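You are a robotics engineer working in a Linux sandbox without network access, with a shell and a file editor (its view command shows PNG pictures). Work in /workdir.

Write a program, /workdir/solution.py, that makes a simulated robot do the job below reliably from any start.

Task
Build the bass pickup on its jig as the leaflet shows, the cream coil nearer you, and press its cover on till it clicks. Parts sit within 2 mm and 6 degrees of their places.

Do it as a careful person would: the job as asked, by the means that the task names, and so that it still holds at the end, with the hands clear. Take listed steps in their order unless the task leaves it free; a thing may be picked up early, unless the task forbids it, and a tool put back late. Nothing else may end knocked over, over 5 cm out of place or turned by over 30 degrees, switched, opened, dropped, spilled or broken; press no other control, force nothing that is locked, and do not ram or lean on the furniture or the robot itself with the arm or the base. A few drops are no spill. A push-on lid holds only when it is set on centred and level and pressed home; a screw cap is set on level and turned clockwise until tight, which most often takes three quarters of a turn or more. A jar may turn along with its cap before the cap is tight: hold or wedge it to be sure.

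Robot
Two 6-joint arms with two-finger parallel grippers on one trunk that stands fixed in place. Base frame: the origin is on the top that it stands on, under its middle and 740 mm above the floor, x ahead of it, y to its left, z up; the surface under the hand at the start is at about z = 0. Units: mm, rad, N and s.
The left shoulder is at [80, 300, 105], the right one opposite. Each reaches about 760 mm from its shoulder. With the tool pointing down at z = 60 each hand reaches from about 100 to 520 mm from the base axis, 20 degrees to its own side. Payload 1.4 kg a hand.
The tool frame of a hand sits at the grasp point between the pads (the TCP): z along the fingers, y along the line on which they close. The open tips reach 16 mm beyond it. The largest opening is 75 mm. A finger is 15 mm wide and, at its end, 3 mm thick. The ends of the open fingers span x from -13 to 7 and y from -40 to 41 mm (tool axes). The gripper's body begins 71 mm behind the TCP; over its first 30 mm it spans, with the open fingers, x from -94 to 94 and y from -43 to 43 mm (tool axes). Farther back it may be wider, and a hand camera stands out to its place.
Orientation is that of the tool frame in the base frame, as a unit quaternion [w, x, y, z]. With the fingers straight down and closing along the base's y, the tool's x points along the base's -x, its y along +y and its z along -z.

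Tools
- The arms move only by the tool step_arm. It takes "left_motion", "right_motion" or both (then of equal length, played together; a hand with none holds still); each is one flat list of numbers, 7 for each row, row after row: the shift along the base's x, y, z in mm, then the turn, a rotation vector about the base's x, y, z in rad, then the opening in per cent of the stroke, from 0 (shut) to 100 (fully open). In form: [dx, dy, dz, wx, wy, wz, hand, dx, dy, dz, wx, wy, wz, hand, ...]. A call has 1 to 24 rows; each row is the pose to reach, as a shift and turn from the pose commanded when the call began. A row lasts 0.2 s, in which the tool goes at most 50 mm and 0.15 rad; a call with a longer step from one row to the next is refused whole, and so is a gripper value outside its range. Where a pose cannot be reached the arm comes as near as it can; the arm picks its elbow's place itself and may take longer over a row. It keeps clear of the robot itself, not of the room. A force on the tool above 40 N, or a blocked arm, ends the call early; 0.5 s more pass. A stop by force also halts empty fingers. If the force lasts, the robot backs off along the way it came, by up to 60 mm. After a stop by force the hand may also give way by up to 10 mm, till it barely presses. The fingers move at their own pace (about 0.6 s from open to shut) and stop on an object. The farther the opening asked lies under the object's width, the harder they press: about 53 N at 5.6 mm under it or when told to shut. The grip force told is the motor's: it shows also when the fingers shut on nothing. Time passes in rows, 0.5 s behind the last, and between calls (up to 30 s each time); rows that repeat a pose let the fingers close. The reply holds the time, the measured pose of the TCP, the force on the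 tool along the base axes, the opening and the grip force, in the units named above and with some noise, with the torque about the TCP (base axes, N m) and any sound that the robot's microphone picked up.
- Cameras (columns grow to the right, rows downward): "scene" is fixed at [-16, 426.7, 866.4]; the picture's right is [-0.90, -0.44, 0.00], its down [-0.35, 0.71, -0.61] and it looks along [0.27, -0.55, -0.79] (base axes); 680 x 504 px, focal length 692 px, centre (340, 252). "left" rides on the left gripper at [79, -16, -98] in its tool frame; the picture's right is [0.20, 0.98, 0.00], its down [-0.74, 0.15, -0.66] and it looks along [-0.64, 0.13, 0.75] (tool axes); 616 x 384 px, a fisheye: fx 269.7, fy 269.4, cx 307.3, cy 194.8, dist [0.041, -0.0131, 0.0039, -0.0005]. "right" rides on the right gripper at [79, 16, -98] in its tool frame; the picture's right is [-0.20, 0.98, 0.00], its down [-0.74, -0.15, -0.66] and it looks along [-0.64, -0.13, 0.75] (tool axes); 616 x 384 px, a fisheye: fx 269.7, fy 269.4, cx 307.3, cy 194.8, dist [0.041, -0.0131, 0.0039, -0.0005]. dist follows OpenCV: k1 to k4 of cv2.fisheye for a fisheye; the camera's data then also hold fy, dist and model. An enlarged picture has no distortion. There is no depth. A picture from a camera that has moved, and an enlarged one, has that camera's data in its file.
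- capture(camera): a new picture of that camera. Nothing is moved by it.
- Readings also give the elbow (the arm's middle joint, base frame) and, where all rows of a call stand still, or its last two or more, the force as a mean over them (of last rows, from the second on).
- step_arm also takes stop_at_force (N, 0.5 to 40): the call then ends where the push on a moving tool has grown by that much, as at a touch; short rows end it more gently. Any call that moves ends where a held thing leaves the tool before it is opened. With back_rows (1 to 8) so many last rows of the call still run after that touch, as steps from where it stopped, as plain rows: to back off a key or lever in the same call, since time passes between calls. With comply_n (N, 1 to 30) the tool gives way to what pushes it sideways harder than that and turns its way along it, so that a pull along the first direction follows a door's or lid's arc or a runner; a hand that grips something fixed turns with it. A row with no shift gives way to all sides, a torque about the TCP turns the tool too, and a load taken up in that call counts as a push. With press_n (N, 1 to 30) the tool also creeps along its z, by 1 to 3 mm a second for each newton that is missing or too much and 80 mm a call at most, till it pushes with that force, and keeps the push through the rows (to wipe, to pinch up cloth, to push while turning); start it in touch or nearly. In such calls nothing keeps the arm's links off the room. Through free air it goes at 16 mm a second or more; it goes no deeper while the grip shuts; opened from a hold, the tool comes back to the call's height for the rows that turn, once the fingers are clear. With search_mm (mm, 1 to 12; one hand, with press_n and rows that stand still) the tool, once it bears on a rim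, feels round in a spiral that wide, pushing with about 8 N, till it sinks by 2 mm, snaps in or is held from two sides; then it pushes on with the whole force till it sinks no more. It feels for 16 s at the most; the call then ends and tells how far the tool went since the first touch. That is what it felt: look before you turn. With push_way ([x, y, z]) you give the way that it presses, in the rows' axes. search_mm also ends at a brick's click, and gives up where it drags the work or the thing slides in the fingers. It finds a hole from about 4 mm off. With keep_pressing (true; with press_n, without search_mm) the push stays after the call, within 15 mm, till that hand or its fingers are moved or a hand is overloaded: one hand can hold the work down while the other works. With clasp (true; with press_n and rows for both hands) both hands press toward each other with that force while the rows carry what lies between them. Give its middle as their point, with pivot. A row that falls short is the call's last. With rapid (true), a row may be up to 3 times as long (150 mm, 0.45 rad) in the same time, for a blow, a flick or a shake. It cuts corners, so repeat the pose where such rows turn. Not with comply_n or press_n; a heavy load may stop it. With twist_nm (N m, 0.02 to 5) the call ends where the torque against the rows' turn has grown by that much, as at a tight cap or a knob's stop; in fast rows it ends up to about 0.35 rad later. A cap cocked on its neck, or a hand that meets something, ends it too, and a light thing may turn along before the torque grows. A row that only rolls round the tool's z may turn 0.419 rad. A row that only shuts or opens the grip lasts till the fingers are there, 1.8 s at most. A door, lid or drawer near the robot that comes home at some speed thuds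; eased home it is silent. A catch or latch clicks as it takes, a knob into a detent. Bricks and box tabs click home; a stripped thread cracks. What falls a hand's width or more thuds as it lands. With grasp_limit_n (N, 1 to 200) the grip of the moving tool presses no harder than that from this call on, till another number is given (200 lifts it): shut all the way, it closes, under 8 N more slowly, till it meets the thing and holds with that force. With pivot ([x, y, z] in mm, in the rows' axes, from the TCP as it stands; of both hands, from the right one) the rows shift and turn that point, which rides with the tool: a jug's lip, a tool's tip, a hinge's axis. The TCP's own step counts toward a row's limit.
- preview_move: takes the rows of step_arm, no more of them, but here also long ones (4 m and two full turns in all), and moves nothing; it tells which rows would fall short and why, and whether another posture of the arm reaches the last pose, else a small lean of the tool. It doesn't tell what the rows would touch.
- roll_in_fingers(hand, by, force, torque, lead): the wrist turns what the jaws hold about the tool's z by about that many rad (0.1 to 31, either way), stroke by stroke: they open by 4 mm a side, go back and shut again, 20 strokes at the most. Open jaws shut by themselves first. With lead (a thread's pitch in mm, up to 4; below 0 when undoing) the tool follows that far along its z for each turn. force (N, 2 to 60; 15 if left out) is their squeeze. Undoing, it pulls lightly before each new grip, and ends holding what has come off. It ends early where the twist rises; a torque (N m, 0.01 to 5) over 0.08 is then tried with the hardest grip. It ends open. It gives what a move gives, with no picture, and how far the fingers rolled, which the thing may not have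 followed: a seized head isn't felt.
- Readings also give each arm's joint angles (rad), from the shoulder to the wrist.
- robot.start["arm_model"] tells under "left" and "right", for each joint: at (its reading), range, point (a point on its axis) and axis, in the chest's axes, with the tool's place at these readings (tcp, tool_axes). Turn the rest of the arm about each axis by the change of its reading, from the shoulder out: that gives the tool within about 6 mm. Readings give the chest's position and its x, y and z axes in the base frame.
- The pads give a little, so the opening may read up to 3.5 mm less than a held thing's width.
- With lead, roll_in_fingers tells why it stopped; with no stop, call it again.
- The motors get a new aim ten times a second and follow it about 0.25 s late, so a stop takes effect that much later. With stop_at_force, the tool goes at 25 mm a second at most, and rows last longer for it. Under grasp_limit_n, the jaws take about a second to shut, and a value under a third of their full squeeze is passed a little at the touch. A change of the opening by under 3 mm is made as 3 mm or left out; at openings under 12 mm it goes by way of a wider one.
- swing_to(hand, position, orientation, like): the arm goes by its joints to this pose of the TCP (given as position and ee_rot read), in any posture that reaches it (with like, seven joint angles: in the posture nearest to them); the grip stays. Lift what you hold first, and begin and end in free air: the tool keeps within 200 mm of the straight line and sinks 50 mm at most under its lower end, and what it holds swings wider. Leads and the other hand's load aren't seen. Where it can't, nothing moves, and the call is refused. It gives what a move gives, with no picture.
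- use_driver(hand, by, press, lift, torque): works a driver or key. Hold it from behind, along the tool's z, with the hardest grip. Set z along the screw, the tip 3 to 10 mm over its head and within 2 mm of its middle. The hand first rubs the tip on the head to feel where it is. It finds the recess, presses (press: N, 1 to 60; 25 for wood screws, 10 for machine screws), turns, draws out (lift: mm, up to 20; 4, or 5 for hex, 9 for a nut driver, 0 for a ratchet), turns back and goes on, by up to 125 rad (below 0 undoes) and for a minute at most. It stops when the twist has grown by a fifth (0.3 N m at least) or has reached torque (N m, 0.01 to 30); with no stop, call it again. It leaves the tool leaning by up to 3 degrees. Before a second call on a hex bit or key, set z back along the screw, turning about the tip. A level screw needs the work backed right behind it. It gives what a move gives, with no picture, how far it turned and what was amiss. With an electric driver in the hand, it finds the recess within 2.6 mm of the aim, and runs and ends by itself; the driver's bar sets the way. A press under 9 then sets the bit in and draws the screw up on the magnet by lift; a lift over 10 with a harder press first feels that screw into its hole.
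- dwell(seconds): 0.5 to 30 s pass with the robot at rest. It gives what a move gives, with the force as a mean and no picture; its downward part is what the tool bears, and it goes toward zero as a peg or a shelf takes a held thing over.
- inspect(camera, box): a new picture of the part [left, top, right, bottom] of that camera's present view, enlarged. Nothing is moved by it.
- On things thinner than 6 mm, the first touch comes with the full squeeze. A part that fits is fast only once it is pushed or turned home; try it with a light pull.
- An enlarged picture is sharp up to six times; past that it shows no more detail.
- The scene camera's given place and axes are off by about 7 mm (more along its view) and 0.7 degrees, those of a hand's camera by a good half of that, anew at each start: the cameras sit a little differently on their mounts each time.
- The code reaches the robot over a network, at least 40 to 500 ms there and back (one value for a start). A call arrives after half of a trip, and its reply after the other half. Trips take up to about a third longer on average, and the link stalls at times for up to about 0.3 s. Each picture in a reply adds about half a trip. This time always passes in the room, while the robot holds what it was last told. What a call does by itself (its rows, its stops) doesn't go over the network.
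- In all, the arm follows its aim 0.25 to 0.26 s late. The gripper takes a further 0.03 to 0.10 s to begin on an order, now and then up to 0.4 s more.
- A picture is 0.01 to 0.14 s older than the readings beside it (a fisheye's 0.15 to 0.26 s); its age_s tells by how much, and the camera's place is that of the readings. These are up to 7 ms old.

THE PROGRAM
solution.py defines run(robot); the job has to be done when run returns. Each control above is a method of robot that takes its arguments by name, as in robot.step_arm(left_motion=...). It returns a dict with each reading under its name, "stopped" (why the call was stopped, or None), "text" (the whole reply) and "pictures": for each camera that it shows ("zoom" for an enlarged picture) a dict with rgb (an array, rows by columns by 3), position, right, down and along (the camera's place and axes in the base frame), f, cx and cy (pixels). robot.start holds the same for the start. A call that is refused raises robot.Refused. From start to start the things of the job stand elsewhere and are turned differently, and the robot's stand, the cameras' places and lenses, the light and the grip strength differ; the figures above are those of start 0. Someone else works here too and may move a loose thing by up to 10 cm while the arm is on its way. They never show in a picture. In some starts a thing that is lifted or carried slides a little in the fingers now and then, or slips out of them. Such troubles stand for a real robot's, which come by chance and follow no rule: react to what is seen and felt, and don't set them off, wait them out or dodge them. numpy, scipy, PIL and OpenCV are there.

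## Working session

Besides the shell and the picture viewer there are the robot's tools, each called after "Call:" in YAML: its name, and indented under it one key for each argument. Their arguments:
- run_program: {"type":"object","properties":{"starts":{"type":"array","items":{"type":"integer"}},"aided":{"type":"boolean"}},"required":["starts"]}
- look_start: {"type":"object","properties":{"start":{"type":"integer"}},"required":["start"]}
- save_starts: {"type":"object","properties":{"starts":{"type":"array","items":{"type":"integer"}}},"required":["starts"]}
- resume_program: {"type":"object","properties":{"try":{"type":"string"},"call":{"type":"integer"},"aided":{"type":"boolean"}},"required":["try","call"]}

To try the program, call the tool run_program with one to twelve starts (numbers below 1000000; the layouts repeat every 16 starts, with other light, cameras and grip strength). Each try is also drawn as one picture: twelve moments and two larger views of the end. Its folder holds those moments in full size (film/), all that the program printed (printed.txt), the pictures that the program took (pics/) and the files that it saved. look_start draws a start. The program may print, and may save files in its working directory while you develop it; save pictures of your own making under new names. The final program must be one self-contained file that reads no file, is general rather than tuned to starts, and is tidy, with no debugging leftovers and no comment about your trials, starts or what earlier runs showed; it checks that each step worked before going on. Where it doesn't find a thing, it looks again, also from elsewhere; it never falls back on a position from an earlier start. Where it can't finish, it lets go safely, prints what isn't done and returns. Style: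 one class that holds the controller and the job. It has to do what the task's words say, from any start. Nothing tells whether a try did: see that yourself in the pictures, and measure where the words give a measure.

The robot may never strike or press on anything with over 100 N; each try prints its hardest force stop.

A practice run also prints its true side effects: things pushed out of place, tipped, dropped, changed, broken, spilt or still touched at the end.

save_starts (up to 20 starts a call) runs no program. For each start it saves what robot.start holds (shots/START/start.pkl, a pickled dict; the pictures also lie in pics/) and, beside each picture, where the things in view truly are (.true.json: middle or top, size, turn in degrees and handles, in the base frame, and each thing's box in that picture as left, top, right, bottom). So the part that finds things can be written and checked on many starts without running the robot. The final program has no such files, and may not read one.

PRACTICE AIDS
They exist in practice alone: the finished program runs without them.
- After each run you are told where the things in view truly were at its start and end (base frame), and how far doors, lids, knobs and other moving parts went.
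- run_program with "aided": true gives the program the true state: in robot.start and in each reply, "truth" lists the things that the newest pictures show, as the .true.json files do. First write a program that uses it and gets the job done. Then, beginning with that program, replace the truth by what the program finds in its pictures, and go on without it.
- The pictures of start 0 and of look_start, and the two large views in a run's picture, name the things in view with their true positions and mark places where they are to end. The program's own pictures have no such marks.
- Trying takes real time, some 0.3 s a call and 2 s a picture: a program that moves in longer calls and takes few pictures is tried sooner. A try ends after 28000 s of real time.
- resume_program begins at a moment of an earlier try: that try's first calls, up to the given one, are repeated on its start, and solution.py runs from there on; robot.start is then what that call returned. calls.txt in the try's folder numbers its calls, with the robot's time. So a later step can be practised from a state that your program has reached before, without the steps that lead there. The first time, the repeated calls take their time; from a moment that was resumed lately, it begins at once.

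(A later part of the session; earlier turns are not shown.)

```bash
cd /workdir; ls; ls dev dev/src runs | head -100; wc -l dev/src/*.py solution.py
```

```text
dev
pics
runs
shots
solution.py
start0
v
dev:
__pycache__
build.py
bundle.py
cal1.pkl
cal1.py
cal17.pkl
cal2.py
cal3.py
cal4.pkl
data.py
f1.py
f2.pkl
f2.py
fr.py
fr2.py
fr3.py
fr4.py
fr5.py
hook.py
hook_truth.py
kin.py
m1.py
m2.pkl
m2.py
m3.py
off.py
parts.py
plot.py
s1.py
s2.py
s3.py
s4.py
servo.py
show.py
sim.py
src
survey_script.py
t1.py
t10.py
t11.py
t2.pkl
t2.py
t3.py
t4.pkl
t4.py
t5.py
t6.pkl
t6.py
t7.py
t8.py
t9.py
tf.py
truth.pkl
vis.py

dev/src:
a_head.py
b_model.py
c_vision.py
d_arm.py
e_see.py
f_find.py
g_job.py
h_hand.py
z_dev.py

runs:
002_start1
003_start4
005_start8
006_start8
007_start1
007_start17
007_start4
008_start3
009_start32
009_start33
009_start34
009_start35
009_start36
009_start37
009_start38
009_start39
010_start40
010_start41
010_start42
010_start43
010_start44
010_start45
010_start46
010_start47
011_start33
011_start40
011_start46
012_start0
013_start49
013_start56
014_start49
014_start56
    92 dev/src/a_head.py
   225 dev/src/b_model.py
   207 dev/src/c_vision.py
   205 dev/src/d_arm.py
   146 dev/src/e_see.py
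   165 dev/src/f_find.py
    82 dev/src/g_job.py
   217 dev/src/h_hand.py
    52 dev/src/z_dev.py
  1403 solution.py
  2794 total
```

```bash
cd /workdir; cat dev/src/a_head.py dev/src/b_model.py dev/src/c_vision.py
```

```text
"""Builds the bass pickup on its jig with the right arm, guided by the hand camera.

Lengths are in mm and poses are 4 x 4 matrices. A part's frame lies in the middle of its
underside with x along it. The hand frame has the tool's axes and lies at the fingers' end.
"""
from functools import lru_cache
from itertools import product
from types import SimpleNamespace as Record

import cv2
import numpy as np
from scipy import fft
from scipy.optimize import least_squares
from scipy.spatial import ConvexHull
from scipy.spatial.transform import Rotation

cv2.setNumThreads(1)
norm = np.linalg.norm


# ---------------------------------------------------------------------------- geometry

def expm(vector):
    return cv2.Rodrigues(np.asarray(vector, float))[0]


def logm(R):
    sine = np.array([R[2, 1] - R[1, 2], R[0, 2] - R[2, 0], R[1, 0] - R[0, 1]]) / 2
    angle = np.arctan2(norm(sine), (np.trace(R) - 1) / 2)
    if angle > 3.1:
        return cv2.Rodrigues(np.ascontiguousarray(R))[0].ravel()
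    return sine / np.sinc(angle / np.pi)


def frame(R=np.eye(3), p=(0, 0, 0)):
    M = np.eye(4)
    M[:3, :3], M[:3, 3] = R, p
    return M


def shift(x=0.0, y=0.0, z=0.0):
    return frame(p=(x, y, z))


def turn(yaw=0.0, pitch=0.0, roll=0.0):
    """A rotation about z, the new y and the new x, in degrees."""
    a = np.radians([yaw, pitch, roll])
    return frame(expm([0, 0, a[0]]) @ expm([0, a[1], 0]) @ expm([a[2], 0, 0]))


def inv(M):
    return frame(M[:3, :3].T, -M[:3, :3].T @ M[:3, 3])


def apply(M, points):
    return np.asarray(points, float) @ M[:3, :3].T + M[:3, 3]


def nudge(M, d):
    """M moved by a shift and a rotation vector in its own axes."""
    return M @ frame(expm(d[3:]), d[:3])


def offset(A, B):
    """The nudge that takes A to B."""
    D = inv(A) @ B
    return np.r_[D[:3, 3], logm(D[:3, :3])]


def squared(axes):
    """The rotation nearest to three rounded axes."""
    U, _, V = np.linalg.svd(np.array(axes, float).T)
    return U @ V


def heading(M):
    return np.degrees(np.arctan2(M[1, 0], M[0, 0]))


def lean(M):
    return np.degrees(np.arccos(np.clip(M[2, 2], -1, 1)))


def spread(xy, z, tilt, yaw):
    """Standard deviations of a pose from mm and degrees."""
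    return np.r_[xy, xy, z, np.radians([tilt, tilt, yaw])]


def corners(x, y, low, high):
    return np.array(list(product((-x, x), (-y, y), (low, high))), float)


# ------------------------------------------------------------------------- edge models
# A row holds a point, the edge's direction, the normal of the wall at it, and its kind:
# a TOP edge shows from everywhere above, a FOOT edge only where its wall faces the camera.

TOP, FOOT = 0, 1
POLE_PLACES = (-28.5, -9.5, 9.5, 28.5)
ROW = 11.5
SHEET = 2.2
JIG = 18


def outline(points, normals, z, kind):
    zero = np.zeros(len(points))
    return np.c_[points, zero + z, -normals[:, 1], normals[:, 0], zero, normals, zero, zero + kind]


def ring(x, y, radius, z, count, kind=TOP):
    a = (np.arange(count) + 0.5) * 2 * np.pi / count
    normals = np.c_[np.cos(a), np.sin(a)]
    return outline(normals * radius + [x, y], normals, z, kind)


def line(a, b, z, count, kind=TOP):
    along = np.subtract(b, a)
    points = a + np.outer((np.arange(count) + 0.5) / count, along)
    return outline(points, np.tile([along[1], -along[0]], (count, 1)) / norm(along), z, kind)


def rounded(x, y, radius, z, counts, kind=TOP):
    """A rectangle with round corners; counts are for a long side, a short side and a corner."""
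    arcs = ring(0, 0, radius, z, 4 * counts[2], kind) if counts[2] else np.zeros((0, 10))
    arcs[:, :2] += np.sign(arcs[:, :2]) * [x - radius, y - radius]
    rows = [arcs]
    for s in (1, -1):
        rows.append(line((s * (radius - x), -s * y), (s * (x - radius), -s * y), z, counts[0], kind))
        if counts[1]:
            rows.append(line((s * x, s * (radius - y)), (s * x, s * (y - radius)), z, counts[1], kind))
    return np.vstack(rows)


def strut(a, b, count):
    """An edge of any direction."""
    along = np.subtract(b, a)
    points = a + np.outer(np.linspace(0.1, 0.9, count), along)
    return np.c_[points, np.tile(along / norm(along), (count, 1)), np.zeros((count, 4))]


def carried(M, edges):
    R = M[:3, :3].T
    return np.c_[apply(M, edges[:, :3]), edges[:, 3:6] @ R, edges[:, 6:9] @ R, edges[:, 9]]


def jig_edges():
    screws = [ring(x, y, 3.97, JIG + 0.9, 16) for x in (-66, 66) for y in (-36, 36)]
    return np.vstack([rounded(74.75, 44.75, 4, JIG, (36, 22, 0))] + screws)


def plate_edges():
    rows = [rounded(49, 27, 3, SHEET, (30, 0, 2)), rounded(62, 7, 4, SHEET, (1, 0, 3))[:12]]
    for s in (1, -1):
        for a, b, count in (((49, -24), (49, -7.5), 6), ((49, 7.5), (49, 24), 6), ((49.5, -7), (58, -7), 4),
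                            ((58, 7), (49.5, 7), 4), ((62, -3), (62, 3), 3)):
            rows.append(line(s * np.array(a), s * np.array(b), SHEET, count))
    top = np.vstack(rows)
    foot = top.copy()
    foot[:, 2], foot[:, 9] = 0, FOOT
    return np.vstack([top, foot, ring(-56, 0, 2.4, SHEET, 14), ring(56, 0, 2.4, SHEET, 14)])


def coil_edges():
    rims = [rounded(44.15, 11.05, 11.05, z, (24, 0, 6), kind) for z, kind in ((13, TOP), (11.5, FOOT), (0, FOOT))]
    return np.vstack(rims + [ring(x, 0, 4.95, 13, 20) for x in POLE_PLACES]
                     + [ring(x, 0, 1.7, 13, 12) for x in (-39.15, 39.15)])


def cover_edges():
    rims = [rounded(48, 26, 4, z, (30, 16, 3), kind) for z, kind in ((22, TOP), (0, FOOT))]
    return np.vstack(rims + [ring(x, y, 5.62, 22, 16) for x in POLE_PLACES for y in (-ROW, ROW)])


def bar_edges(half_width):
    ends = round(half_width) + 2
    return np.vstack([rounded(34, half_width, 0.4, z, (24, ends, 0), kind) for z, kind in ((6, TOP), (0, FOOT))])


def pole_edges(eye):
    """A pole as it shows from this point of its own frame. Its mirroring shaft counts for little."""
    bearing = np.arctan2(eye[1], eye[0])
    half = np.arccos(min(4.75 / max(norm(eye[:2]), 1e-6), 1))
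    sides = [4.75 * np.array([np.cos(a), np.sin(a)]) for a in (bearing - half, bearing + half)]
    faint, clear = [strut(np.r_[side, 0], np.r_[side, 24], 12) for side in sides], []
    for face, rim, in_view in ((24, 23.35, eye[2] > 24), (0, 0.65, eye[2] < 0)):
        near = ring(0, 0, 4.75, rim, 24)
        (clear if in_view else faint).append(near[near[:, 6:8] @ eye[:2] > 0])
        if in_view:
            clear.append(ring(0, 0, 4.1, face, 24))
    faint = np.vstack(faint)
    faint[:, 6:9], faint[:, 9] = eye / norm(eye), FOOT
    return np.vstack([faint] + clear)


def finger_edges(gap):
    """The fingers' edges that the hand camera sees, in the hand frame."""
    inner, outer, knee, root, rear, heel, back = np.array([
        (5.43, -0.03, -1.96), (5.67, 2.77, -0.84), (5.93, 7.65, -29.06), (6.3, 26.72, -75.12),
        (-5.18, 0.08, -1.64), (-17.75, 0.09, -15.49), (-34.17, 1.2, -33.59)])
    fingers = []
    for side, least_gap in ((-1, 10), (1, 70)):
        rows = [strut(outer, knee, 16), strut(knee, knee + 0.75 * (root - knee), 14),
                strut(0.8 * inner + 0.2 * outer, 0.2 * inner + 0.8 * outer, 2)]
        if gap > least_gap:
            rows += [strut(inner, rear, 6), strut(rear, heel, 8), strut(heel, back, 12)]
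        rows = np.vstack(rows)
        rows[:, 1] += gap / 2
        rows[:, [1, 4]] *= side
        fingers.append(rows)
    return np.vstack(fingers)


# ------------------------------------------------------------------------------ solids
# A block is an upright box with rounded sides: its middle, its half sizes and the radius.

def block(x, y, top, radius=0.0, at=(0, 0)):
    return [*at, top / 2, x, y, top / 2, radius]


def new_thing(kind, pose):
    return Record(kind=kind, pose=pose, built=False, rating=0, grasp=None)


def distances(thing, points):
    """How far each point lies outside a thing; negative inside."""
    blocks = np.array(KINDS[thing.kind].blocks)
    over = np.abs(apply(inv(thing.pose), points)[..., None, :] - blocks[:, :3]) - blocks[:, 3:6]
    flat = over[..., :2] + blocks[:, 6:]
    flat = norm(np.maximum(flat, 0), axis=-1) + np.minimum(flat.max(-1), 0) - blocks[:, 6]
    return np.maximum(flat, over[..., 2]).min(-1)


def hidden_by(thing, eye, points):
    """Which points a thing hides from the eye, or nearly so."""
    rays = (eye - points) / norm(eye - points, axis=1, keepdims=True)
    samples = points[:, None] + rays[:, None] * np.arange(2, 80, 2.5)[:, None]
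    return (distances(thing, samples + [0, 0, 0.6]) < 0.6).any(1)


# The height, the span in x and the thickness of a finger, from its end upward.
FINGER = np.array([(0, -5.5, 5.8, 2.8), (-29, -30, 6, 7.7), (-56, -60, 6.3, 19), (-70, -97, 7, 27), (-82, -97, 8, 28)])


def hand_bodies(gap):
    """Convex pieces of the hand that may show in its camera."""
    bodies = [np.array(list(product((-92, 9), (-45, 45), (-75, -100))), float)]
    for side in (-1, 1):
        cuts = [[(x, side * (gap / 2 + y), z) for x in (rear, front) for y in (0, thick)]
                for z, rear, front, thick in FINGER]
        bodies += [np.array(a + b) for a, b in zip(cuts, cuts[1:])]
    return bodies


@lru_cache
def hand_cloud(gap):
    """Points on the fingers, the gripper's body, the camera and the wrist."""
    points = []
    for z in np.r_[0:-12:-3, -12:-45:-6, -45:-71:-12.5]:
        rear, front, thick = (np.interp(-z, -FINGER[:, 0], FINGER[:, k]) for k in (1, 2, 3))
        xs = np.linspace(rear, front, int((front - rear) / (4 - z / 8)) + 2)
        points += [(x, side * (gap / 2 + y), z) for x in xs for y in (0, thick) for side in (-1, 1)]
    points += product(np.linspace(-97, 8, 6), np.linspace(-44, 44, 5), (-78, -117))
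    points += product((70, 86, 102), (0, 16, 32), (-101, -133))
    points += product((-80, -44, -8), (-36, 36), (-170, -230))
    return np.array(points)


# ------------------------------------------------------------------------------- parts
# top: the level of its upper face. grip: the level that the fingers' end goes down to.
# lead: how far above its seat it meets what guides it. drop: from how high it may be let go.
# leeway: how far off its middle it may be taken. level: where its top is looked for.
# tint: bounds of its brightness and of its green to red and blue to green, against the jig's wood.

DARK = ((0.15, 1.1, 1.22), (0.95, 1.5, 1.75))


def patch(xs, ys, z):
    return np.array(list(product(xs, ys, [z])), float)


def bar(half_width, count, tint):
    return Record(edges=bar_edges(half_width), blocks=[block(34, half_width, 6)], count=count, width=2 * half_width,
                  top=6, grip=2, lead=2, drop=0.4, caught=1.5, leeway=12, squeeze=35, level=21, tint=tint,
                  face=patch(range(-28, 29, 4), [0], 6))


def coil(grip, tint):
    return Record(edges=coil_edges(), blocks=[block(44.1, 11, 13, 11)], count=1, width=22,
                  top=13, grip=grip, lead=6, drop=4.2, caught=4.9, leeway=12, squeeze=35, level=13, tint=tint,
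                  face=patch(range(-36, 37, 6), (-8, 8), 13))


KINDS = {
    "plate": Record(edges=plate_edges(), count=1, width=54,
                    blocks=[block(49, 27, SHEET, 3), block(62, 7, SHEET, 4)]
                    + [block(1.5, 1.5, SHEET + 12, 1.5, at) for at in product((-39.2, 39.2), (-ROW, ROW))],
                    top=SHEET, grip=-0.5, lead=6, drop=2.5, caught=3, leeway=8, squeeze=45, level=8,
                    tint=((0.35, 0.88, 0.3), (2, 1.35, 1)), face=patch(range(-40, 41, 8), range(-20, 21, 8), SHEET)),
    "cover": Record(edges=cover_edges(), blocks=[block(48, 26, 22, 4)], count=1, width=52,
                    top=22, grip=9, lead=21, drop=6, caught=8, leeway=12, squeeze=25, level=22, tint=DARK,
                    face=patch(range(-40, 41, 8), (-21, 0, 21), 22)),
    "black coil": coil(5, DARK),
    "cream coil": coil(10.4, ((0.98, 1.08, 1.02), (2.3, 1.42, 1.6))),
    "magnet": bar(6, 1, DARK),
    "spacer": bar(2.5, 2, ((0.85, 1.05, 0.95), (2, 1.35, 1.27))),
    "pole": Record(blocks=[block(4.75, 4.75, 24, 4.75)], count=8, width=9.5,
                   top=24, grip=16, lead=19, drop=13, caught=15, leeway=1, squeeze=30),
    "jig": Record(edges=jig_edges(), face=patch(range(-70, 71, 5), (-42, -38, 38, 42), JIG),
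                  blocks=[block(75, 45, JIG, 4)] + [block(2, 2, JIG + 6, 2, (x, 0)) for x in (-56, 56)]),
    "mat": Record(edges=rounded(190, 62, 2, 8, (60, 24, 0)),
                  blocks=[block(190, 62, 8), block(62, 39, 15, 0, (128, 15))]
                  + [block(4, 21, 15, 0, (x, 34)) for x in (-148, -88)]),
    "bench": Record(blocks=[block(2000, 2000, 50)]),
    "trunk": Record(blocks=[block(55, 55, 45, 55), block(45, 45, 110, 30), block(30, 30, 900, 30)]),
    "shoulder": Record(blocks=[block(45, 45, 130, 30), block(36, 98, 6)]),
}


# ------------------------------------------------------------------------------ vision

def make_view(picture):
    """A picture made ready for measuring; its camera is where the robot reads it."""
    camera = frame(squared([picture["right"], picture["down"], picture["along"]]), picture["position"])
    return Record(rgb=cv2.GaussianBlur(picture["rgb"].astype(np.float32), (0, 0), 0.6), f=picture["f"],
                  centre=np.array([picture["cx"], picture["cy"]]) - 0.5, camera=camera,
                  mask=np.zeros(picture["rgb"].shape[:2], np.uint8))


def project(view, points):
    """Pixels of points that are given in the camera's frame."""
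    return view.f * points[..., :2] / np.maximum(points[..., 2:], 1) + view.centre


def pixels(view, points):
    return project(view, apply(inv(view.camera), points))


def on_plane(view, pixel, z):
    ray = np.r_[(pixel - view.centre) / view.f, 1] @ view.camera[:3, :3].T
    return view.camera[:3, 3] + ray * (z - view.camera[2, 3]) / min(ray[2], -0.05)


def masked(view, bodies, margin=3):
    """The view's mask with the outlines of these convex bodies added."""
    mask = view.mask.copy()
    for body in bodies:
        hull = cv2.convexHull(np.rint(np.clip(pixels(view, body), -3000, 3000)).astype(np.int32))
        cv2.fillConvexPoly(mask, hull, 1)
        cv2.polylines(mask, [hull], True, 1, 2 * margin)
    return mask


def in_sight(mask, u):
    size = np.array(mask.shape[::-1])
    cell = np.clip(np.rint(u), 0, size - 1).astype(int)
    return ((u > 3) & (u < size - 4)).all(-1) & (mask[cell[..., 1], cell[..., 0]] == 0)


def visible_edges(view, pose, edges, mask):
    """The model's points that the camera sees: rows, camera coordinates, pixels, image normals."""
    seen = inv(view.camera) @ pose
    X = apply(seen, edges[:, :3])
    u = project(view, X)
    along = project(view, X + 0.05 * edges[:, 3:6] @ seen[:3, :3].T) - u
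    along /= norm(along, axis=1, keepdims=True) + 1e-12
    eye = inv(seen)[:3, 3] - edges[:, :3]
    facing = (eye * edges[:, 6:9]).sum(1) / norm(eye, axis=1)
    ok = in_sight(mask, u) & ((edges[:, 9] == TOP) | (facing > 0.15))
    return edges[ok], X[ok], u[ok], np.c_[along[:, 1], -along[:, 0]][ok]


def nearest_edges(view, u, normals, reach):
    """How far along its normal each pixel lies from the likeliest edge, and a weight for it."""
    steps = np.arange(-np.ceil(2.5 * reach + 2), np.ceil(2.5 * reach + 2) + 0.01, 0.5)
    along = np.c_[-normals[:, 1], normals[:, 0]]
    profile = 0
    for side in (-1.5, 0, 1.5):
        xy = (u[:, None] + side * along[:, None] + steps[None, :, None] * normals[:, None]).astype(np.float32)
        profile = profile + cv2.remap(view.rgb, xy[..., 0], xy[..., 1], cv2.INTER_CUBIC,
                                      borderMode=cv2.BORDER_REPLICATE) / 3
    slope = norm(profile[:, 2:] - profile[:, :-2], axis=2)
    contrast = slope[:, 1:-1] * 8 / np.sqrt(np.maximum(profile[:, 2:-2].mean(2), 0) + 6)
    peak = (slope[:, 1:-1] >= slope[:, :-2]) & (slope[:, 1:-1] > slope[:, 2:]) & (contrast > 2)
    steps = steps[2:-2]
    score = peak * np.sqrt(np.minimum(contrast, 25)) * np.exp(-0.5 * (steps / (1.3 * reach)) ** 2)
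    best, rows = score.argmax(1), np.arange(len(u))
    a, b, c = (slope[rows, best + k] for k in range(3))
    gap = steps[best] + 0.25 * np.clip((a - c) / np.minimum(a - 2 * b + c, -1e-6), -1, 1)
    return gap, peak[rows, best] * contrast[rows, best] / (contrast[rows, best] + 4)


def fit_edges(view, pose, edges, sigma, mask=None, reach=4, mean=None):
    """Moves a model onto the picture's edges, held near `mean` by the deviations `sigma`.

    The result tells the pose, the share of the visible model that lies on edges, the number of
    visible points, and the information that the picture gave about the pose.
    """
    mask = view.mask if mask is None else mask
    mean = pose if mean is None else mean
    prior = np.diag(1 / sigma ** 2)
    for scale in [s for s in (12, 9, 6, 4, 3, 2, 1.5, 1, 1, 0.8) if s <= reach]:
        model, X, u, normals = visible_edges(view, pose, edges, mask)
        if len(u) < 8:
            return Record(pose=pose, share=0.0, count=0, information=prior * 0)
        gap, weight = nearest_edges(view, u, normals, scale)
        pull = np.c_[normals, -(normals * X[:, :2]).sum(1) / X[:, 2]] * view.f / X[:, 2:]
        pull = pull @ view.camera[:3, :3].T @ pose[:3, :3]
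        J = np.c_[pull, np.cross(model[:, :3], pull)]
        home, step = offset(pose, mean), np.zeros(6)
        for _ in range(4):
            w = weight / (1 + ((gap - J @ step) / (0.6 * scale)) ** 2) ** 2 / scale ** 2
            information = (J.T * w) @ J
            step = np.linalg.solve(information + prior, (J.T * w) @ gap + prior @ home)
        pose = nudge(pose, step)
    share = np.average((weight > 0) & (np.abs(gap - J @ step) < 1), weights=1 - 0.75 * model[:, 9])
    return Record(pose=pose, share=share, count=len(u), information=information)


def directions(rgb, blur):
    """Edge directions as complex numbers of twice the normal's angle; strong edges reach 1."""
    tone = np.sqrt(rgb + 6) * 16
    detail = cv2.GaussianBlur(tone, (0, 0), 0.7) - 0.9 * cv2.GaussianBlur(tone, (0, 0), 2.5)
    slope = (cv2.Sobel(detail, -1, 1, 0) + 1j * cv2.Sobel(detail, -1, 0, 1)) / 8
    field = (slope ** 2).sum(2)
    field /= np.abs(field) + 4
    return cv2.GaussianBlur(field.real.copy(), (0, 0), blur) + 1j * cv2.GaussianBlur(field.imag.copy(), (0, 0), blur)


def slide_onto(view, pose, edges, mask, radius, scales=(1,)):
    """The pose, moved across the line of sight by up to `radius` pixels, that best meets edges."""
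    field = directions(view.rgb, 1.5) * (mask == 0)
    grid = np.arange(-radius, radius + 1, 2)
    moves = np.array(list(product(grid, grid)))
    eye, options = view.camera[:3, 3], []
    for scale in scales:
        near = frame(pose[:3, :3], eye + (pose[:3, 3] - eye) / scale)
        _, _, u, normals = visible_edges(view, near, edges, mask)
        if len(u) < 8:
            continue
        cells = np.clip(np.rint(u).astype(int) + moves[:, None], 0, np.array(mask.shape[::-1]) - 1)
        score = (field[cells[..., 1], cells[..., 0]] @ (normals[:, 0] - 1j * normals[:, 1]) ** 2).real / len(u)
        depth = apply(inv(view.camera), near[:3, 3])[2]
        options.append((score.max(), shift(*view.camera[:3, :2] @ moves[score.argmax()] * depth / view.f) @ near))
    return max(options, key=lambda option: option[0])[1] if options else pose


def plan_view(view, z, size=480):
    """The view as a map of the level z at 1 mm a pixel: its corner, its tones, where it is valid."""
    ahead = on_plane(view, view.centre - [0, 0.2 * view.f], z)
    corner = np.r_[ahead[:2] - size / 2, z]
    grid = np.stack(np.meshgrid(np.arange(size), np.arange(size), [0]), -1)[:, :, 0] + corner
    u = pixels(view, grid).astype(np.float32)
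    density = view.f / norm(ahead - view.camera[:3, 3])
    rgb = cv2.GaussianBlur(view.rgb, (0, 0), 0.4 * density) if density > 1.6 else view.rgb
    plan = cv2.remap(rgb, u[..., 0], u[..., 1], cv2.INTER_LINEAR, borderMode=cv2.BORDER_REPLICATE)
    return corner, plan, in_sight(view.mask, u)


def match_outline(view, edges, z, count=3, scales=(1,)):
    """The best level poses, with their scores, of a part whose top edges lie near the level z."""
    top = edges[edges[:, 9] == TOP]
    corner, plan, valid = plan_view(view, z)
    spectrum = fft.fft2(directions(plan, 1.6) * valid)
    best, choice = np.zeros(valid.shape), np.zeros(valid.shape, int)
    trials = list(product(range(0, 180, 5), scales))
    for k, (yaw, scale) in enumerate(trials):
        spin = np.exp(1j * np.radians(yaw))
        points = (top[:, 0] + 1j * top[:, 1]) * spin * scale
        stencil = np.zeros(valid.shape, np.complex64)
        np.add.at(stencil, (np.rint(points.imag).astype(int), np.rint(points.real).astype(int)),
                  ((top[:, 6] + 1j * top[:, 7]) * spin) ** 2 / len(top))
        score = fft.ifft2(spectrum * fft.fft2(stencil).conj()).real
        choice[score > best] = k
        best = np.maximum(best, score)
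    found, eye = [], view.camera[:3, 3]
    for _ in range(count):
        row, column = np.unravel_index(best.argmax(), best.shape)
        yaw, scale = trials[choice[row, column]]
        middle = eye + (corner + [column, row, 0] - eye) / scale
        found.append((best[row, column], shift(*middle) @ turn(yaw) @ shift(z=-np.median(top[:, 2]))))
        cv2.circle(best, (int(column), int(row)), 14, 0, -1)
    return found


def weight_of(information, floor):
    """A matrix that whitens a pose's misfit, which is never trusted beyond the deviations `floor`."""
    variance = np.linalg.inv(information + np.eye(6) * 1e-3) + np.diag(floor ** 2)
    return np.linalg.cholesky(np.linalg.inv(variance)).T


def colour_at(view, points):
    """The middle colour of the points that are in sight."""
    u = pixels(view, points)
    cells = np.rint(u[in_sight(view.mask, u)]).astype(int)
    return np.median(view.rgb[cells[:, 1], cells[:, 0]], axis=0) + 1 if len(cells) else np.full(3, np.nan)


def overhead(views, grid, feature):
    """A feature of the colours at a grid of points, from the views that look down on them most steeply."""
    total, weight = np.zeros(grid.shape[:2]), np.full(grid.shape[:2], 1e-3)
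    for view in views:
        X = apply(inv(view.camera), grid)
        u = project(view, X).astype(np.float32)
        seen = cv2.GaussianBlur(cv2.erode(in_sight(view.mask, u).astype(np.float32), np.ones((9, 9))), (0, 0), 2)
        w = seen * ((view.camera[2, 3] - grid[..., 2]) / norm(X, axis=2)) ** 5
        total += w * cv2.remap(feature(view.rgb), u[..., 0], u[..., 1], cv2.INTER_LINEAR)
        weight += w
    return (total / weight).astype(np.float32), np.minimum(10 * weight, 1)


def stands_out(image, yaw, half):
    """How much brighter than all its sides a pole's end, or a stripe of this half length, is at each pixel."""
    x, y = np.meshgrid(np.arange(-22, 23), np.arange(-22, 23))
    along, across = x * np.cos(yaw) + y * np.sin(yaw), y * np.cos(yaw) - x * np.sin(yaw)
    beyond = np.abs(along) - half
    gap = np.hypot(np.maximum(beyond, 0), across)

    def mean(region):
        return cv2.filter2D(image, -1, (region / region.sum()).astype(np.float32))

    ends = beyond > np.abs(across)
    sides = (ends & (along > 0), ends & (along < 0), ~ends & (across >= 0), ~ends & (across <= 0))
    around = np.array([mean(side & (gap > 6.5) & (gap < 9.5)) for side in sides])
    inside = np.minimum(mean((gap < 3.2) & (along >= 0)), mean((gap < 3.2) & (along <= 0)))
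    return inside - (around.max(0) + around.mean(0)) / 2
```

```bash
cd /workdir; cat dev/src/d_arm.py dev/src/e_see.py
```

```text
# ---------------------------------------------------------------------------- the robot

DOWN = np.diag([-1.0, 1, -1, 1])
TIP = shift(z=16)
JOINTS = [0, 1, 3, 4, 5, 6]
WIDE, CLOSE, FINGERS = [130, 0, 486, 300], [170, 45, 446, 300], [180, 80, 436, 330]
CRUISE = 56

# A fading shake of the joints that frees them from their friction and play.
SHAKE = np.outer([1, -0.8, 0.6, -0.45, 0.3, -0.2, 0.1, 0], [6, -6, 6, -10, 10, 12]) / 1000

# Radius and bearing from the shoulder, yaw and outward tilt of the tool, and its height.
SURVEY = ((290, -20, -75, 10, 170), (410, 0, 0, 10, 135), (425, 22, -45, 12, 125), (440, 42, -75, 10, 135),
          (370, 40, -75, 10, 170), (370, 62, -75, 0, 120), (400, 60, 75, 10, 150), (210, 30, 0, 0, 150),
          (170, 50, 45, 0, 135), (170, 85, -75, 10, 150), (210, -10, 0, 0, 150))


class PickupBuilder:
    """Moves the right arm, keeps a map of the bench and builds the pickup."""

    class Setback(Exception):
        """A step went wrong in a way that may allow another attempt."""

    def __init__(self, robot):
        self.robot = robot
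        self.reading = robot.start
        model = robot.start["arm_model"]["right"]
        chest = np.array(robot.start["chest position"])
        self.zero, self.limits = np.array(model["at"])[JOINTS], np.array(model["range"])[JOINTS]
        self.pivots = np.array(model["point"])[JOINTS] + chest
        self.axes = np.array([axis / norm(axis) for axis in np.array(model["axis"])[JOINTS]])
        self.rest = frame(squared(model["tool_axes"]), model["tcp"] + chest) @ TIP
        self.shoulder = shift(*self.pivots[0, :2])
        self.errors = np.zeros(6)
        self.opening = 75.0
        self.held = None
        self.jig = None
        self.views = []
        self.wood = None
        self.tried = []
        self.things = [new_thing("bench", shift(z=-50)), new_thing("trunk", np.eye(4)),
                       new_thing("shoulder", self.shoulder)]
        self.ground = [self.shoulder[:2, 3]]
        self.take_in(robot.start)
        self.mount = inv(self.hand) @ make_view(robot.start["pictures"]["right"]).camera

    # ------------------------------------------------------------------ kinematics

    def chain(self, q):
        """The hand's pose, and the points and directions of the joints' axes."""
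        M, pivots, axes = np.eye(4), [], []
        for pivot, axis, angle in zip(self.pivots, self.axes, q - self.zero):
            pivots.append(apply(M, pivot))
            axes.append(M[:3, :3] @ axis)
            R = expm(axis * angle)
            M = M @ frame(R, pivot - R @ pivot)
        return M @ self.rest, np.array(pivots), np.array(axes)

    def pose_at(self, q):
        return self.chain(q)[0]

    def solve(self, pose, q=None):
        """The joints that bring the hand to a pose, or nearest to it."""
        if q is None:
            out = pose[:2, 3] - self.shoulder[:2, 3]
            bearing = np.arctan2(out[1], out[0])
            yaw = (np.arctan2(-pose[0, 1], pose[1, 1]) - bearing + np.pi) % (2 * np.pi) - np.pi
            q = self.zero + np.r_[bearing * self.axes[0, 2], 0, 0, 0, 0, yaw * self.axes[5, 2]]
        for _ in range(25):
            M, pivots, axes = self.chain(q)
            miss = np.r_[pose[:3, 3] - M[:3, 3], 200 * logm(pose[:3, :3] @ M[:3, :3].T)]
            if np.abs(miss).max() < 0.002:
                break
            J = np.vstack([np.cross(axes, M[:3, 3] - pivots).T, 200 * axes.T])
            step = np.linalg.solve(J.T @ J + np.eye(6), J.T @ miss)
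            q = q + step * min(1, 0.4 / np.abs(step).max())
        return q

    def within_reach(self, pose, margin=0.05):
        q = self.solve(pose)
        M, pivots, _ = self.chain(q)
        slack = norm(np.diff(pivots[1:4], axis=0), axis=1).sum() - norm(pivots[3] - pivots[1])
        room = np.ptp(self.limits, axis=1) / 2 - np.abs(q - self.errors - self.limits.mean(1))
        return norm(offset(M, pose)) < 0.01 and slack > 160 * margin and room.min() > margin and room[5] > 0.12

    # ---------------------------------------------------------------------- motion

    def take_in(self, reply):
        """Works out from a reply where the joints and the hand are."""
        self.reading = reply
        w, *xyz = reply["right_ee_rot"]
        read = frame(Rotation.from_quat([*xyz, w]).as_matrix(), reply["right_position"]) @ TIP
        self.q = self.solve(read, np.array(reply["right_joint angles"])[JOINTS])
        self.hand = self.pose_at(self.q + self.errors)
        self.gap = reply["right_opening"]
        if self.held:
            self.held.pose = self.hand @ self.held.grasp

    def play(self, poses, **options):
        """Runs through poses as the arm reads them; tells whether nothing stopped it."""
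        start = self.pose_at(self.q) @ inv(TIP)
        poses = [pose @ inv(TIP) for pose in poses]
        for k in range(0, len(poses), 24):
            rows = [np.r_[pose[:3, 3] - start[:3, 3], logm(pose[:3, :3] @ start[:3, :3].T), self.opening / 0.75]
                    for pose in poses[k:k + 24]]
            self.take_in(self.robot.step_arm(right_motion=np.concatenate(rows).tolist(), **options))
            self.odd(options)  #D
            if self.reading["stopped"] or "out of reach" in self.reading["text"]:
                return False
            start = poses[min(k + 24, len(poses)) - 1]
        return True

    def as_read(self, pose):
        return self.solve(pose) - self.errors

    def glide(self, pose, pace=25, shake=False, **options):
        """Moves the hand along a straight line, `pace` mm to a row."""
        q = self.as_read(pose)
        start = self.pose_at(self.q)
        way = offset(start, self.pose_at(q))
        count = int(max(norm(way[:3]) / pace, norm(way[3:]) / 0.1)) + 1
        poses = [nudge(start, way * k / count) for k in range(1, count + 1)]
        if shake:
            poses += [self.pose_at(q + row) for row in SHAKE]
        return self.play(poses + poses[-1:], **options)

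    def swing(self, *stations):
        """Moves through joint readings, all joints together."""
        poses = []
        for a, b in zip((self.q,) + stations, stations):
            fine = [self.pose_at(q) for q in np.linspace(a, b, 13)]
            ways = [offset(A, B) for A, B in zip(fine, fine[1:])]
            count = int(12 * max(max(norm(way[:3]) / 38, norm(way[3:]) / 0.13) for way in ways)) + 1
            poses += [self.pose_at(q) for q in np.linspace(a, b, count + 1)[1:]]
        return self.play(poses + poses[-1:])

    def rise(self):
        """Lifts the hand, and what it holds, above everything on the bench."""
        missing = CRUISE - apply(self.hand, self.cloud())[:, 2].min()
        if missing > 4:
            heights = [h for h in np.linspace(missing, 0, 6)[:-1] if self.within_reach(shift(z=h) @ self.hand, 0.015)]
            self.glide(shift(z=max(heights, default=missing / 5)) @ self.hand, 14)

    def travel(self, pose):
        """Goes to a pose in free air by the order of joints that keeps clearest of things."""
        self.rise()
        goal = self.as_read(pose)
        cloud = self.cloud()[::3]
        groups = np.array([0, 1, 1, 1, 1, 2])
        ways = []
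        for first in list(product((False, True), repeat=3))[:-1]:
            via = np.where(np.array(first)[groups], goal, self.q)
            path = np.vstack([np.linspace(self.q, via, 8), np.linspace(via, goal, 8)])
            points = np.array([apply(self.pose_at(q + self.errors), cloud) for q in path])
            room = self.clearance(points, self.held).min(1)
            ways.append((np.maximum(15 - room, 0).max() + 4 * any(first), (via, goal) if any(first) else (goal,)))
        if not self.swing(*min(ways, key=lambda way: way[0])[1]):
            self.check_grip()
            self.swing(goal)
        self.check_grip()
        if norm(self.hand[:3, 3] - pose[:3, 3]) > 35:
            raise self.Setback("the hand did not get where it was sent")

    def set_opening(self, width, **options):
        self.opening = float(np.clip(width, 0, 75))
        self.play([self.pose_at(self.q)] * 2, **options)

    def park_left_arm(self):
        way = np.r_[np.subtract([280, 430, 150], self.reading["left_position"]), 0, 0, 0.5]
        rows = [np.r_[way * k / 6, 100] for k in range(1, 7)]
        self.take_in(self.robot.step_arm(left_motion=np.concatenate(rows).tolist()))

    # --------------------------------------------------------------------- the map

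    def cloud(self):
        """Points of the hand and of what it holds."""
        points = hand_cloud(self.gap)
        if self.held:
            x, y, z = KINDS[self.held.kind].blocks[0][3:6]
            points = np.vstack([np.repeat(apply(self.held.grasp, corners(x, y, 0, 2 * z)), 3, axis=0), points])
        return points

    def clearance(self, points, but=None):
        """How far each point lies from the nearest thing other than `but`."""
        return np.min([distances(thing, points) for thing in self.things if thing is not but], axis=0)

    def floor(self, points, but=None):
        """The level of whatever lies beneath each point."""
        level = np.zeros(points.shape[:-1])
        for thing in self.things:
            if thing is not but and lean(thing.pose) < 30:
                local = apply(inv(thing.pose), points)
                for x, y, _, length, width, height, _ in KINDS[thing.kind].blocks:
                    over = (np.abs(local[..., 0] - x) < length) & (np.abs(local[..., 1] - y) < width)
                    level = np.maximum(level, over * (thing.pose[2, 3] + 2 * height))
        return level

    def parts(self, kind, built=False):
        return [thing for thing in self.things if thing.kind == kind and thing.built == built]

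    def forget(self, part):
        self.things = [thing for thing in self.things if thing is not part]

    # ---------------------------------------------------------------------- seeing

    def look(self, box=WIDE):
        view = make_view(self.robot.inspect(camera="right", box=box)["pictures"]["zoom"])
        view.q, view.gap = self.q, self.gap
        self.set_camera(view)
        self.seen(view)  #D
        return view

    def set_camera(self, view):
        """Gives a view its camera's pose, and masks the hand out of it."""
        hand = self.pose_at(view.q + self.errors)
        view.camera, view.mask = hand @ self.mount, np.zeros_like(view.mask)
        view.mask = masked(view, [apply(hand, body) for body in hand_bodies(view.gap)])

    def open_edges(self, view, part):
        """The edges of a part that no other thing hides in a view."""
        eye = view.camera[:3, 3]
        edges = pole_edges(apply(inv(part.pose), eye)) if part.kind == "pole" else KINDS[part.kind].edges
        for thing in self.things:
            if thing is not part and norm(thing.pose[:2, 3] - part.pose[:2, 3]) < 170 and thing.kind != "bench":
                edges = edges[~hidden_by(thing, eye, apply(part.pose, edges[:, :3]))]
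        return edges

    def fit(self, view, part, sigma, reach=4):
        fit = fit_edges(view, part.pose, self.open_edges(view, part), sigma, reach=reach)
        self.fitted(view, part, fit)  #D
        return fit

    def locate(self, part, views, sigma, reach, least=0.5):
        """Refines a part's pose from the views that show `least` of it; tells how well each agrees."""
        fits = []
        for view in views:
            if in_sight(view.mask, pixels(view, apply(part.pose, KINDS[part.kind].edges[:, :3]))).mean() > least:
                fits.append(self.fit(view, part, sigma, reach))
        information, pull = np.diag(0.1 / sigma ** 2), np.zeros(6)
        for fit in fits:
            W = weight_of(4 * fit.information, spread(0.3, 0.3, 0.2, 0.2)) * (fit.share / max(f.share + 1e-6 for f in fits)) ** 4
            information, pull = information + W.T @ W, pull + W.T @ W @ offset(part.pose, fit.pose)
        part.pose = nudge(part.pose, np.linalg.solve(information, pull))
        return [fit.share for fit in fits if fit.count > 20]

    def survey(self, aside=0):
        """Takes pictures of the whole bench, from places that lie `aside` degrees off the usual ones."""
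        self.rise()
        self.set_opening(0)
        self.views = []
        for radius, bearing, yaw, tilt, z in SURVEY:
            self.travel(self.shoulder @ turn(bearing - aside) @ shift(radius - aside, 0, z) @ turn(0, -tilt) @ turn(yaw) @ DOWN)
            self.views.append(self.look())

    def find_jig(self):
        edges, options = KINDS["jig"].edges, []
        for view in self.views:
            for score, pose in match_outline(view, edges, JIG, 1, (0.95, 1.02)):
                fit = fit_edges(view, pose, edges, spread(10, 10, 4, 5), reach=9)
                if fit.share > 0.8 and fit.count > 90:
                    options.append((score * fit.share * fit.count, fit.pose))
        if not options:
            raise self.Setback("the jig was not found")
        pose = max(options, key=lambda option: option[0])[1]
        self.jig = new_thing("jig", shift(*pose[:2, 3]) @ turn(heading(pose) % 180 - 180))

    def see_fingers(self):
        """Where the camera sees the fingers: their pose in its frame and a weight, for each opening."""
        mount, sights = self.mount, []
        for width in (75, 15, 0):
            self.set_opening(width)
            view = self.look(FINGERS)
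            view.camera, view.mask = mount, np.zeros_like(view.mask)
            edges = finger_edges(self.gap if width else -2.22)
            pose = np.eye(4) if sights else slide_onto(view, np.eye(4), edges, view.mask, 60, np.arange(0.88, 1.13, 0.02))
            fit = fit_edges(view, pose, edges, spread(4, 4, 0.4, 0.4), reach=3 if sights else 6)
            self.note("fingers", fit.share)  #D
            mount = inv(fit.pose) @ mount
            sights.append((inv(mount), weight_of(4 * fit.information, spread(0.03, 0.03, 0.05, 0.05))))
        return sights

    def calibrate(self):
        """Finds the joints' errors, the camera's place on the hand and the jig's pose together."""
        views, edges = list(self.views), KINDS["jig"].edges
        jig, mount = self.jig.pose, self.mount
        for out, z, yaw, pitch, roll in ((25, 80, -45, 0, 0), (25, 65, 0, 0, 0), (10, 65, 45, -15, 0),
                                         (15, 65, 90, 0, 0), (15, 65, 130, 0, -10), (-45, 62, 20, 0, 0)):
            pose = shift(*jig[:2, 3], z) @ turn(yaw) @ shift(out) @ turn(0, pitch, roll) @ DOWN
            if self.within_reach(pose):
                self.travel(pose)
                views.append(self.look())
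        fingers = self.see_fingers()

        def model(x):
            return np.r_[0, x[:5]], nudge(mount, x[5:11]), nudge(jig, [*x[11:13], 0, 0, 0, x[13]])

        def misfit(x):
            errors, camera, pose = model(x)
            return np.concatenate([W @ offset(self.pose_at(q + errors) @ camera @ seen, pose) for q, seen, W in sights]
                                  + [W @ offset(camera @ seen, np.eye(4)) for seen, W in fingers]
                                  + [x[:5] / np.radians([0.4, 1, 1.3, 1.3, 3]), x[5:8] / 5, x[8:11] / 0.006])

        x = np.zeros(14)
        for rough in (True, False):
            sights = []
            for view in views:
                pose = self.jig.pose
                if len(visible_edges(view, pose, edges, view.mask)[0]) > 100:
                    pose = slide_onto(view, pose, edges, view.mask, 44, (0.95, 1, 1.05)) if rough else pose
                    fit = fit_edges(view, pose, edges, spread(10, 10, 4, 5), reach=9 if rough else 3)
                    if fit.share > 0.8:
                        sights.append((view.q, inv(view.camera) @ fit.pose,
                                       weight_of(fit.information, spread(0.6, 0.4, 0.15, 0.15))))
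            if len(sights) < 4:
                raise self.Setback("the jig showed in too few pictures to calibrate the arm")
            x = least_squares(misfit, x, x_scale="jac", loss="soft_l1").x
            self.errors, self.mount, self.jig.pose = model(x)
            for view in views:
                self.set_camera(view)
        self.note("cal", len(sights), np.degrees(x[:5]), x[5:8], self.jig.pose[:2, 3], np.std(misfit(x)))  #D
        self.wood = np.nanmedian([colour_at(view, apply(self.jig.pose, KINDS["jig"].face)) for view in views], axis=0)
        self.things.append(self.jig)
        self.take_in(self.reading)

    def sight_build(self, view):
        """The move that takes the jig and the parts built on it to where a view shows them."""
        hand = shift(*(view.camera @ inv(self.mount))[:3, 3])
        group = [thing for thing in self.things if thing is self.jig or thing.built and thing.kind != "pole"]
        edges = np.vstack([carried(inv(hand) @ thing.pose, self.open_edges(view, thing)) for thing in group])
        fit = fit_edges(view, hand, edges, spread(2, 0.8, 0.3, 0.4), reach=6)
        self.fitted(view, None, fit, edges)  #D
        if fit.share < 0.45:
            raise self.Setback("the jig does not show where it was")
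        return fit.pose @ inv(hand)

    def sight_held(self, view):
        """Measures anew how the held part lies in the fingers, allowing that it has slid."""
        part = self.held
        steady = np.r_[0.4, 0.15, 0.2, np.radians([0.6, 0.3, 0.3])]
        fits = [self.fit(view, part, steady, 3)]
        if fits[0].share < 0.8:
            loose = np.r_[4, 0.2, 3, np.radians([1, 8, 0.4])]
            fits += [self.fit(view, part, loose, reach) for reach in (6, 12)]
            fits[0].share += 0.08
        fit = max(fits, key=lambda fit: fit.share)
        if fit.share < 0.4:
            raise self.Setback(f"the {part.kind} does not show in the fingers")
        part.pose, part.grasp = fit.pose, inv(self.hand) @ fit.pose
```

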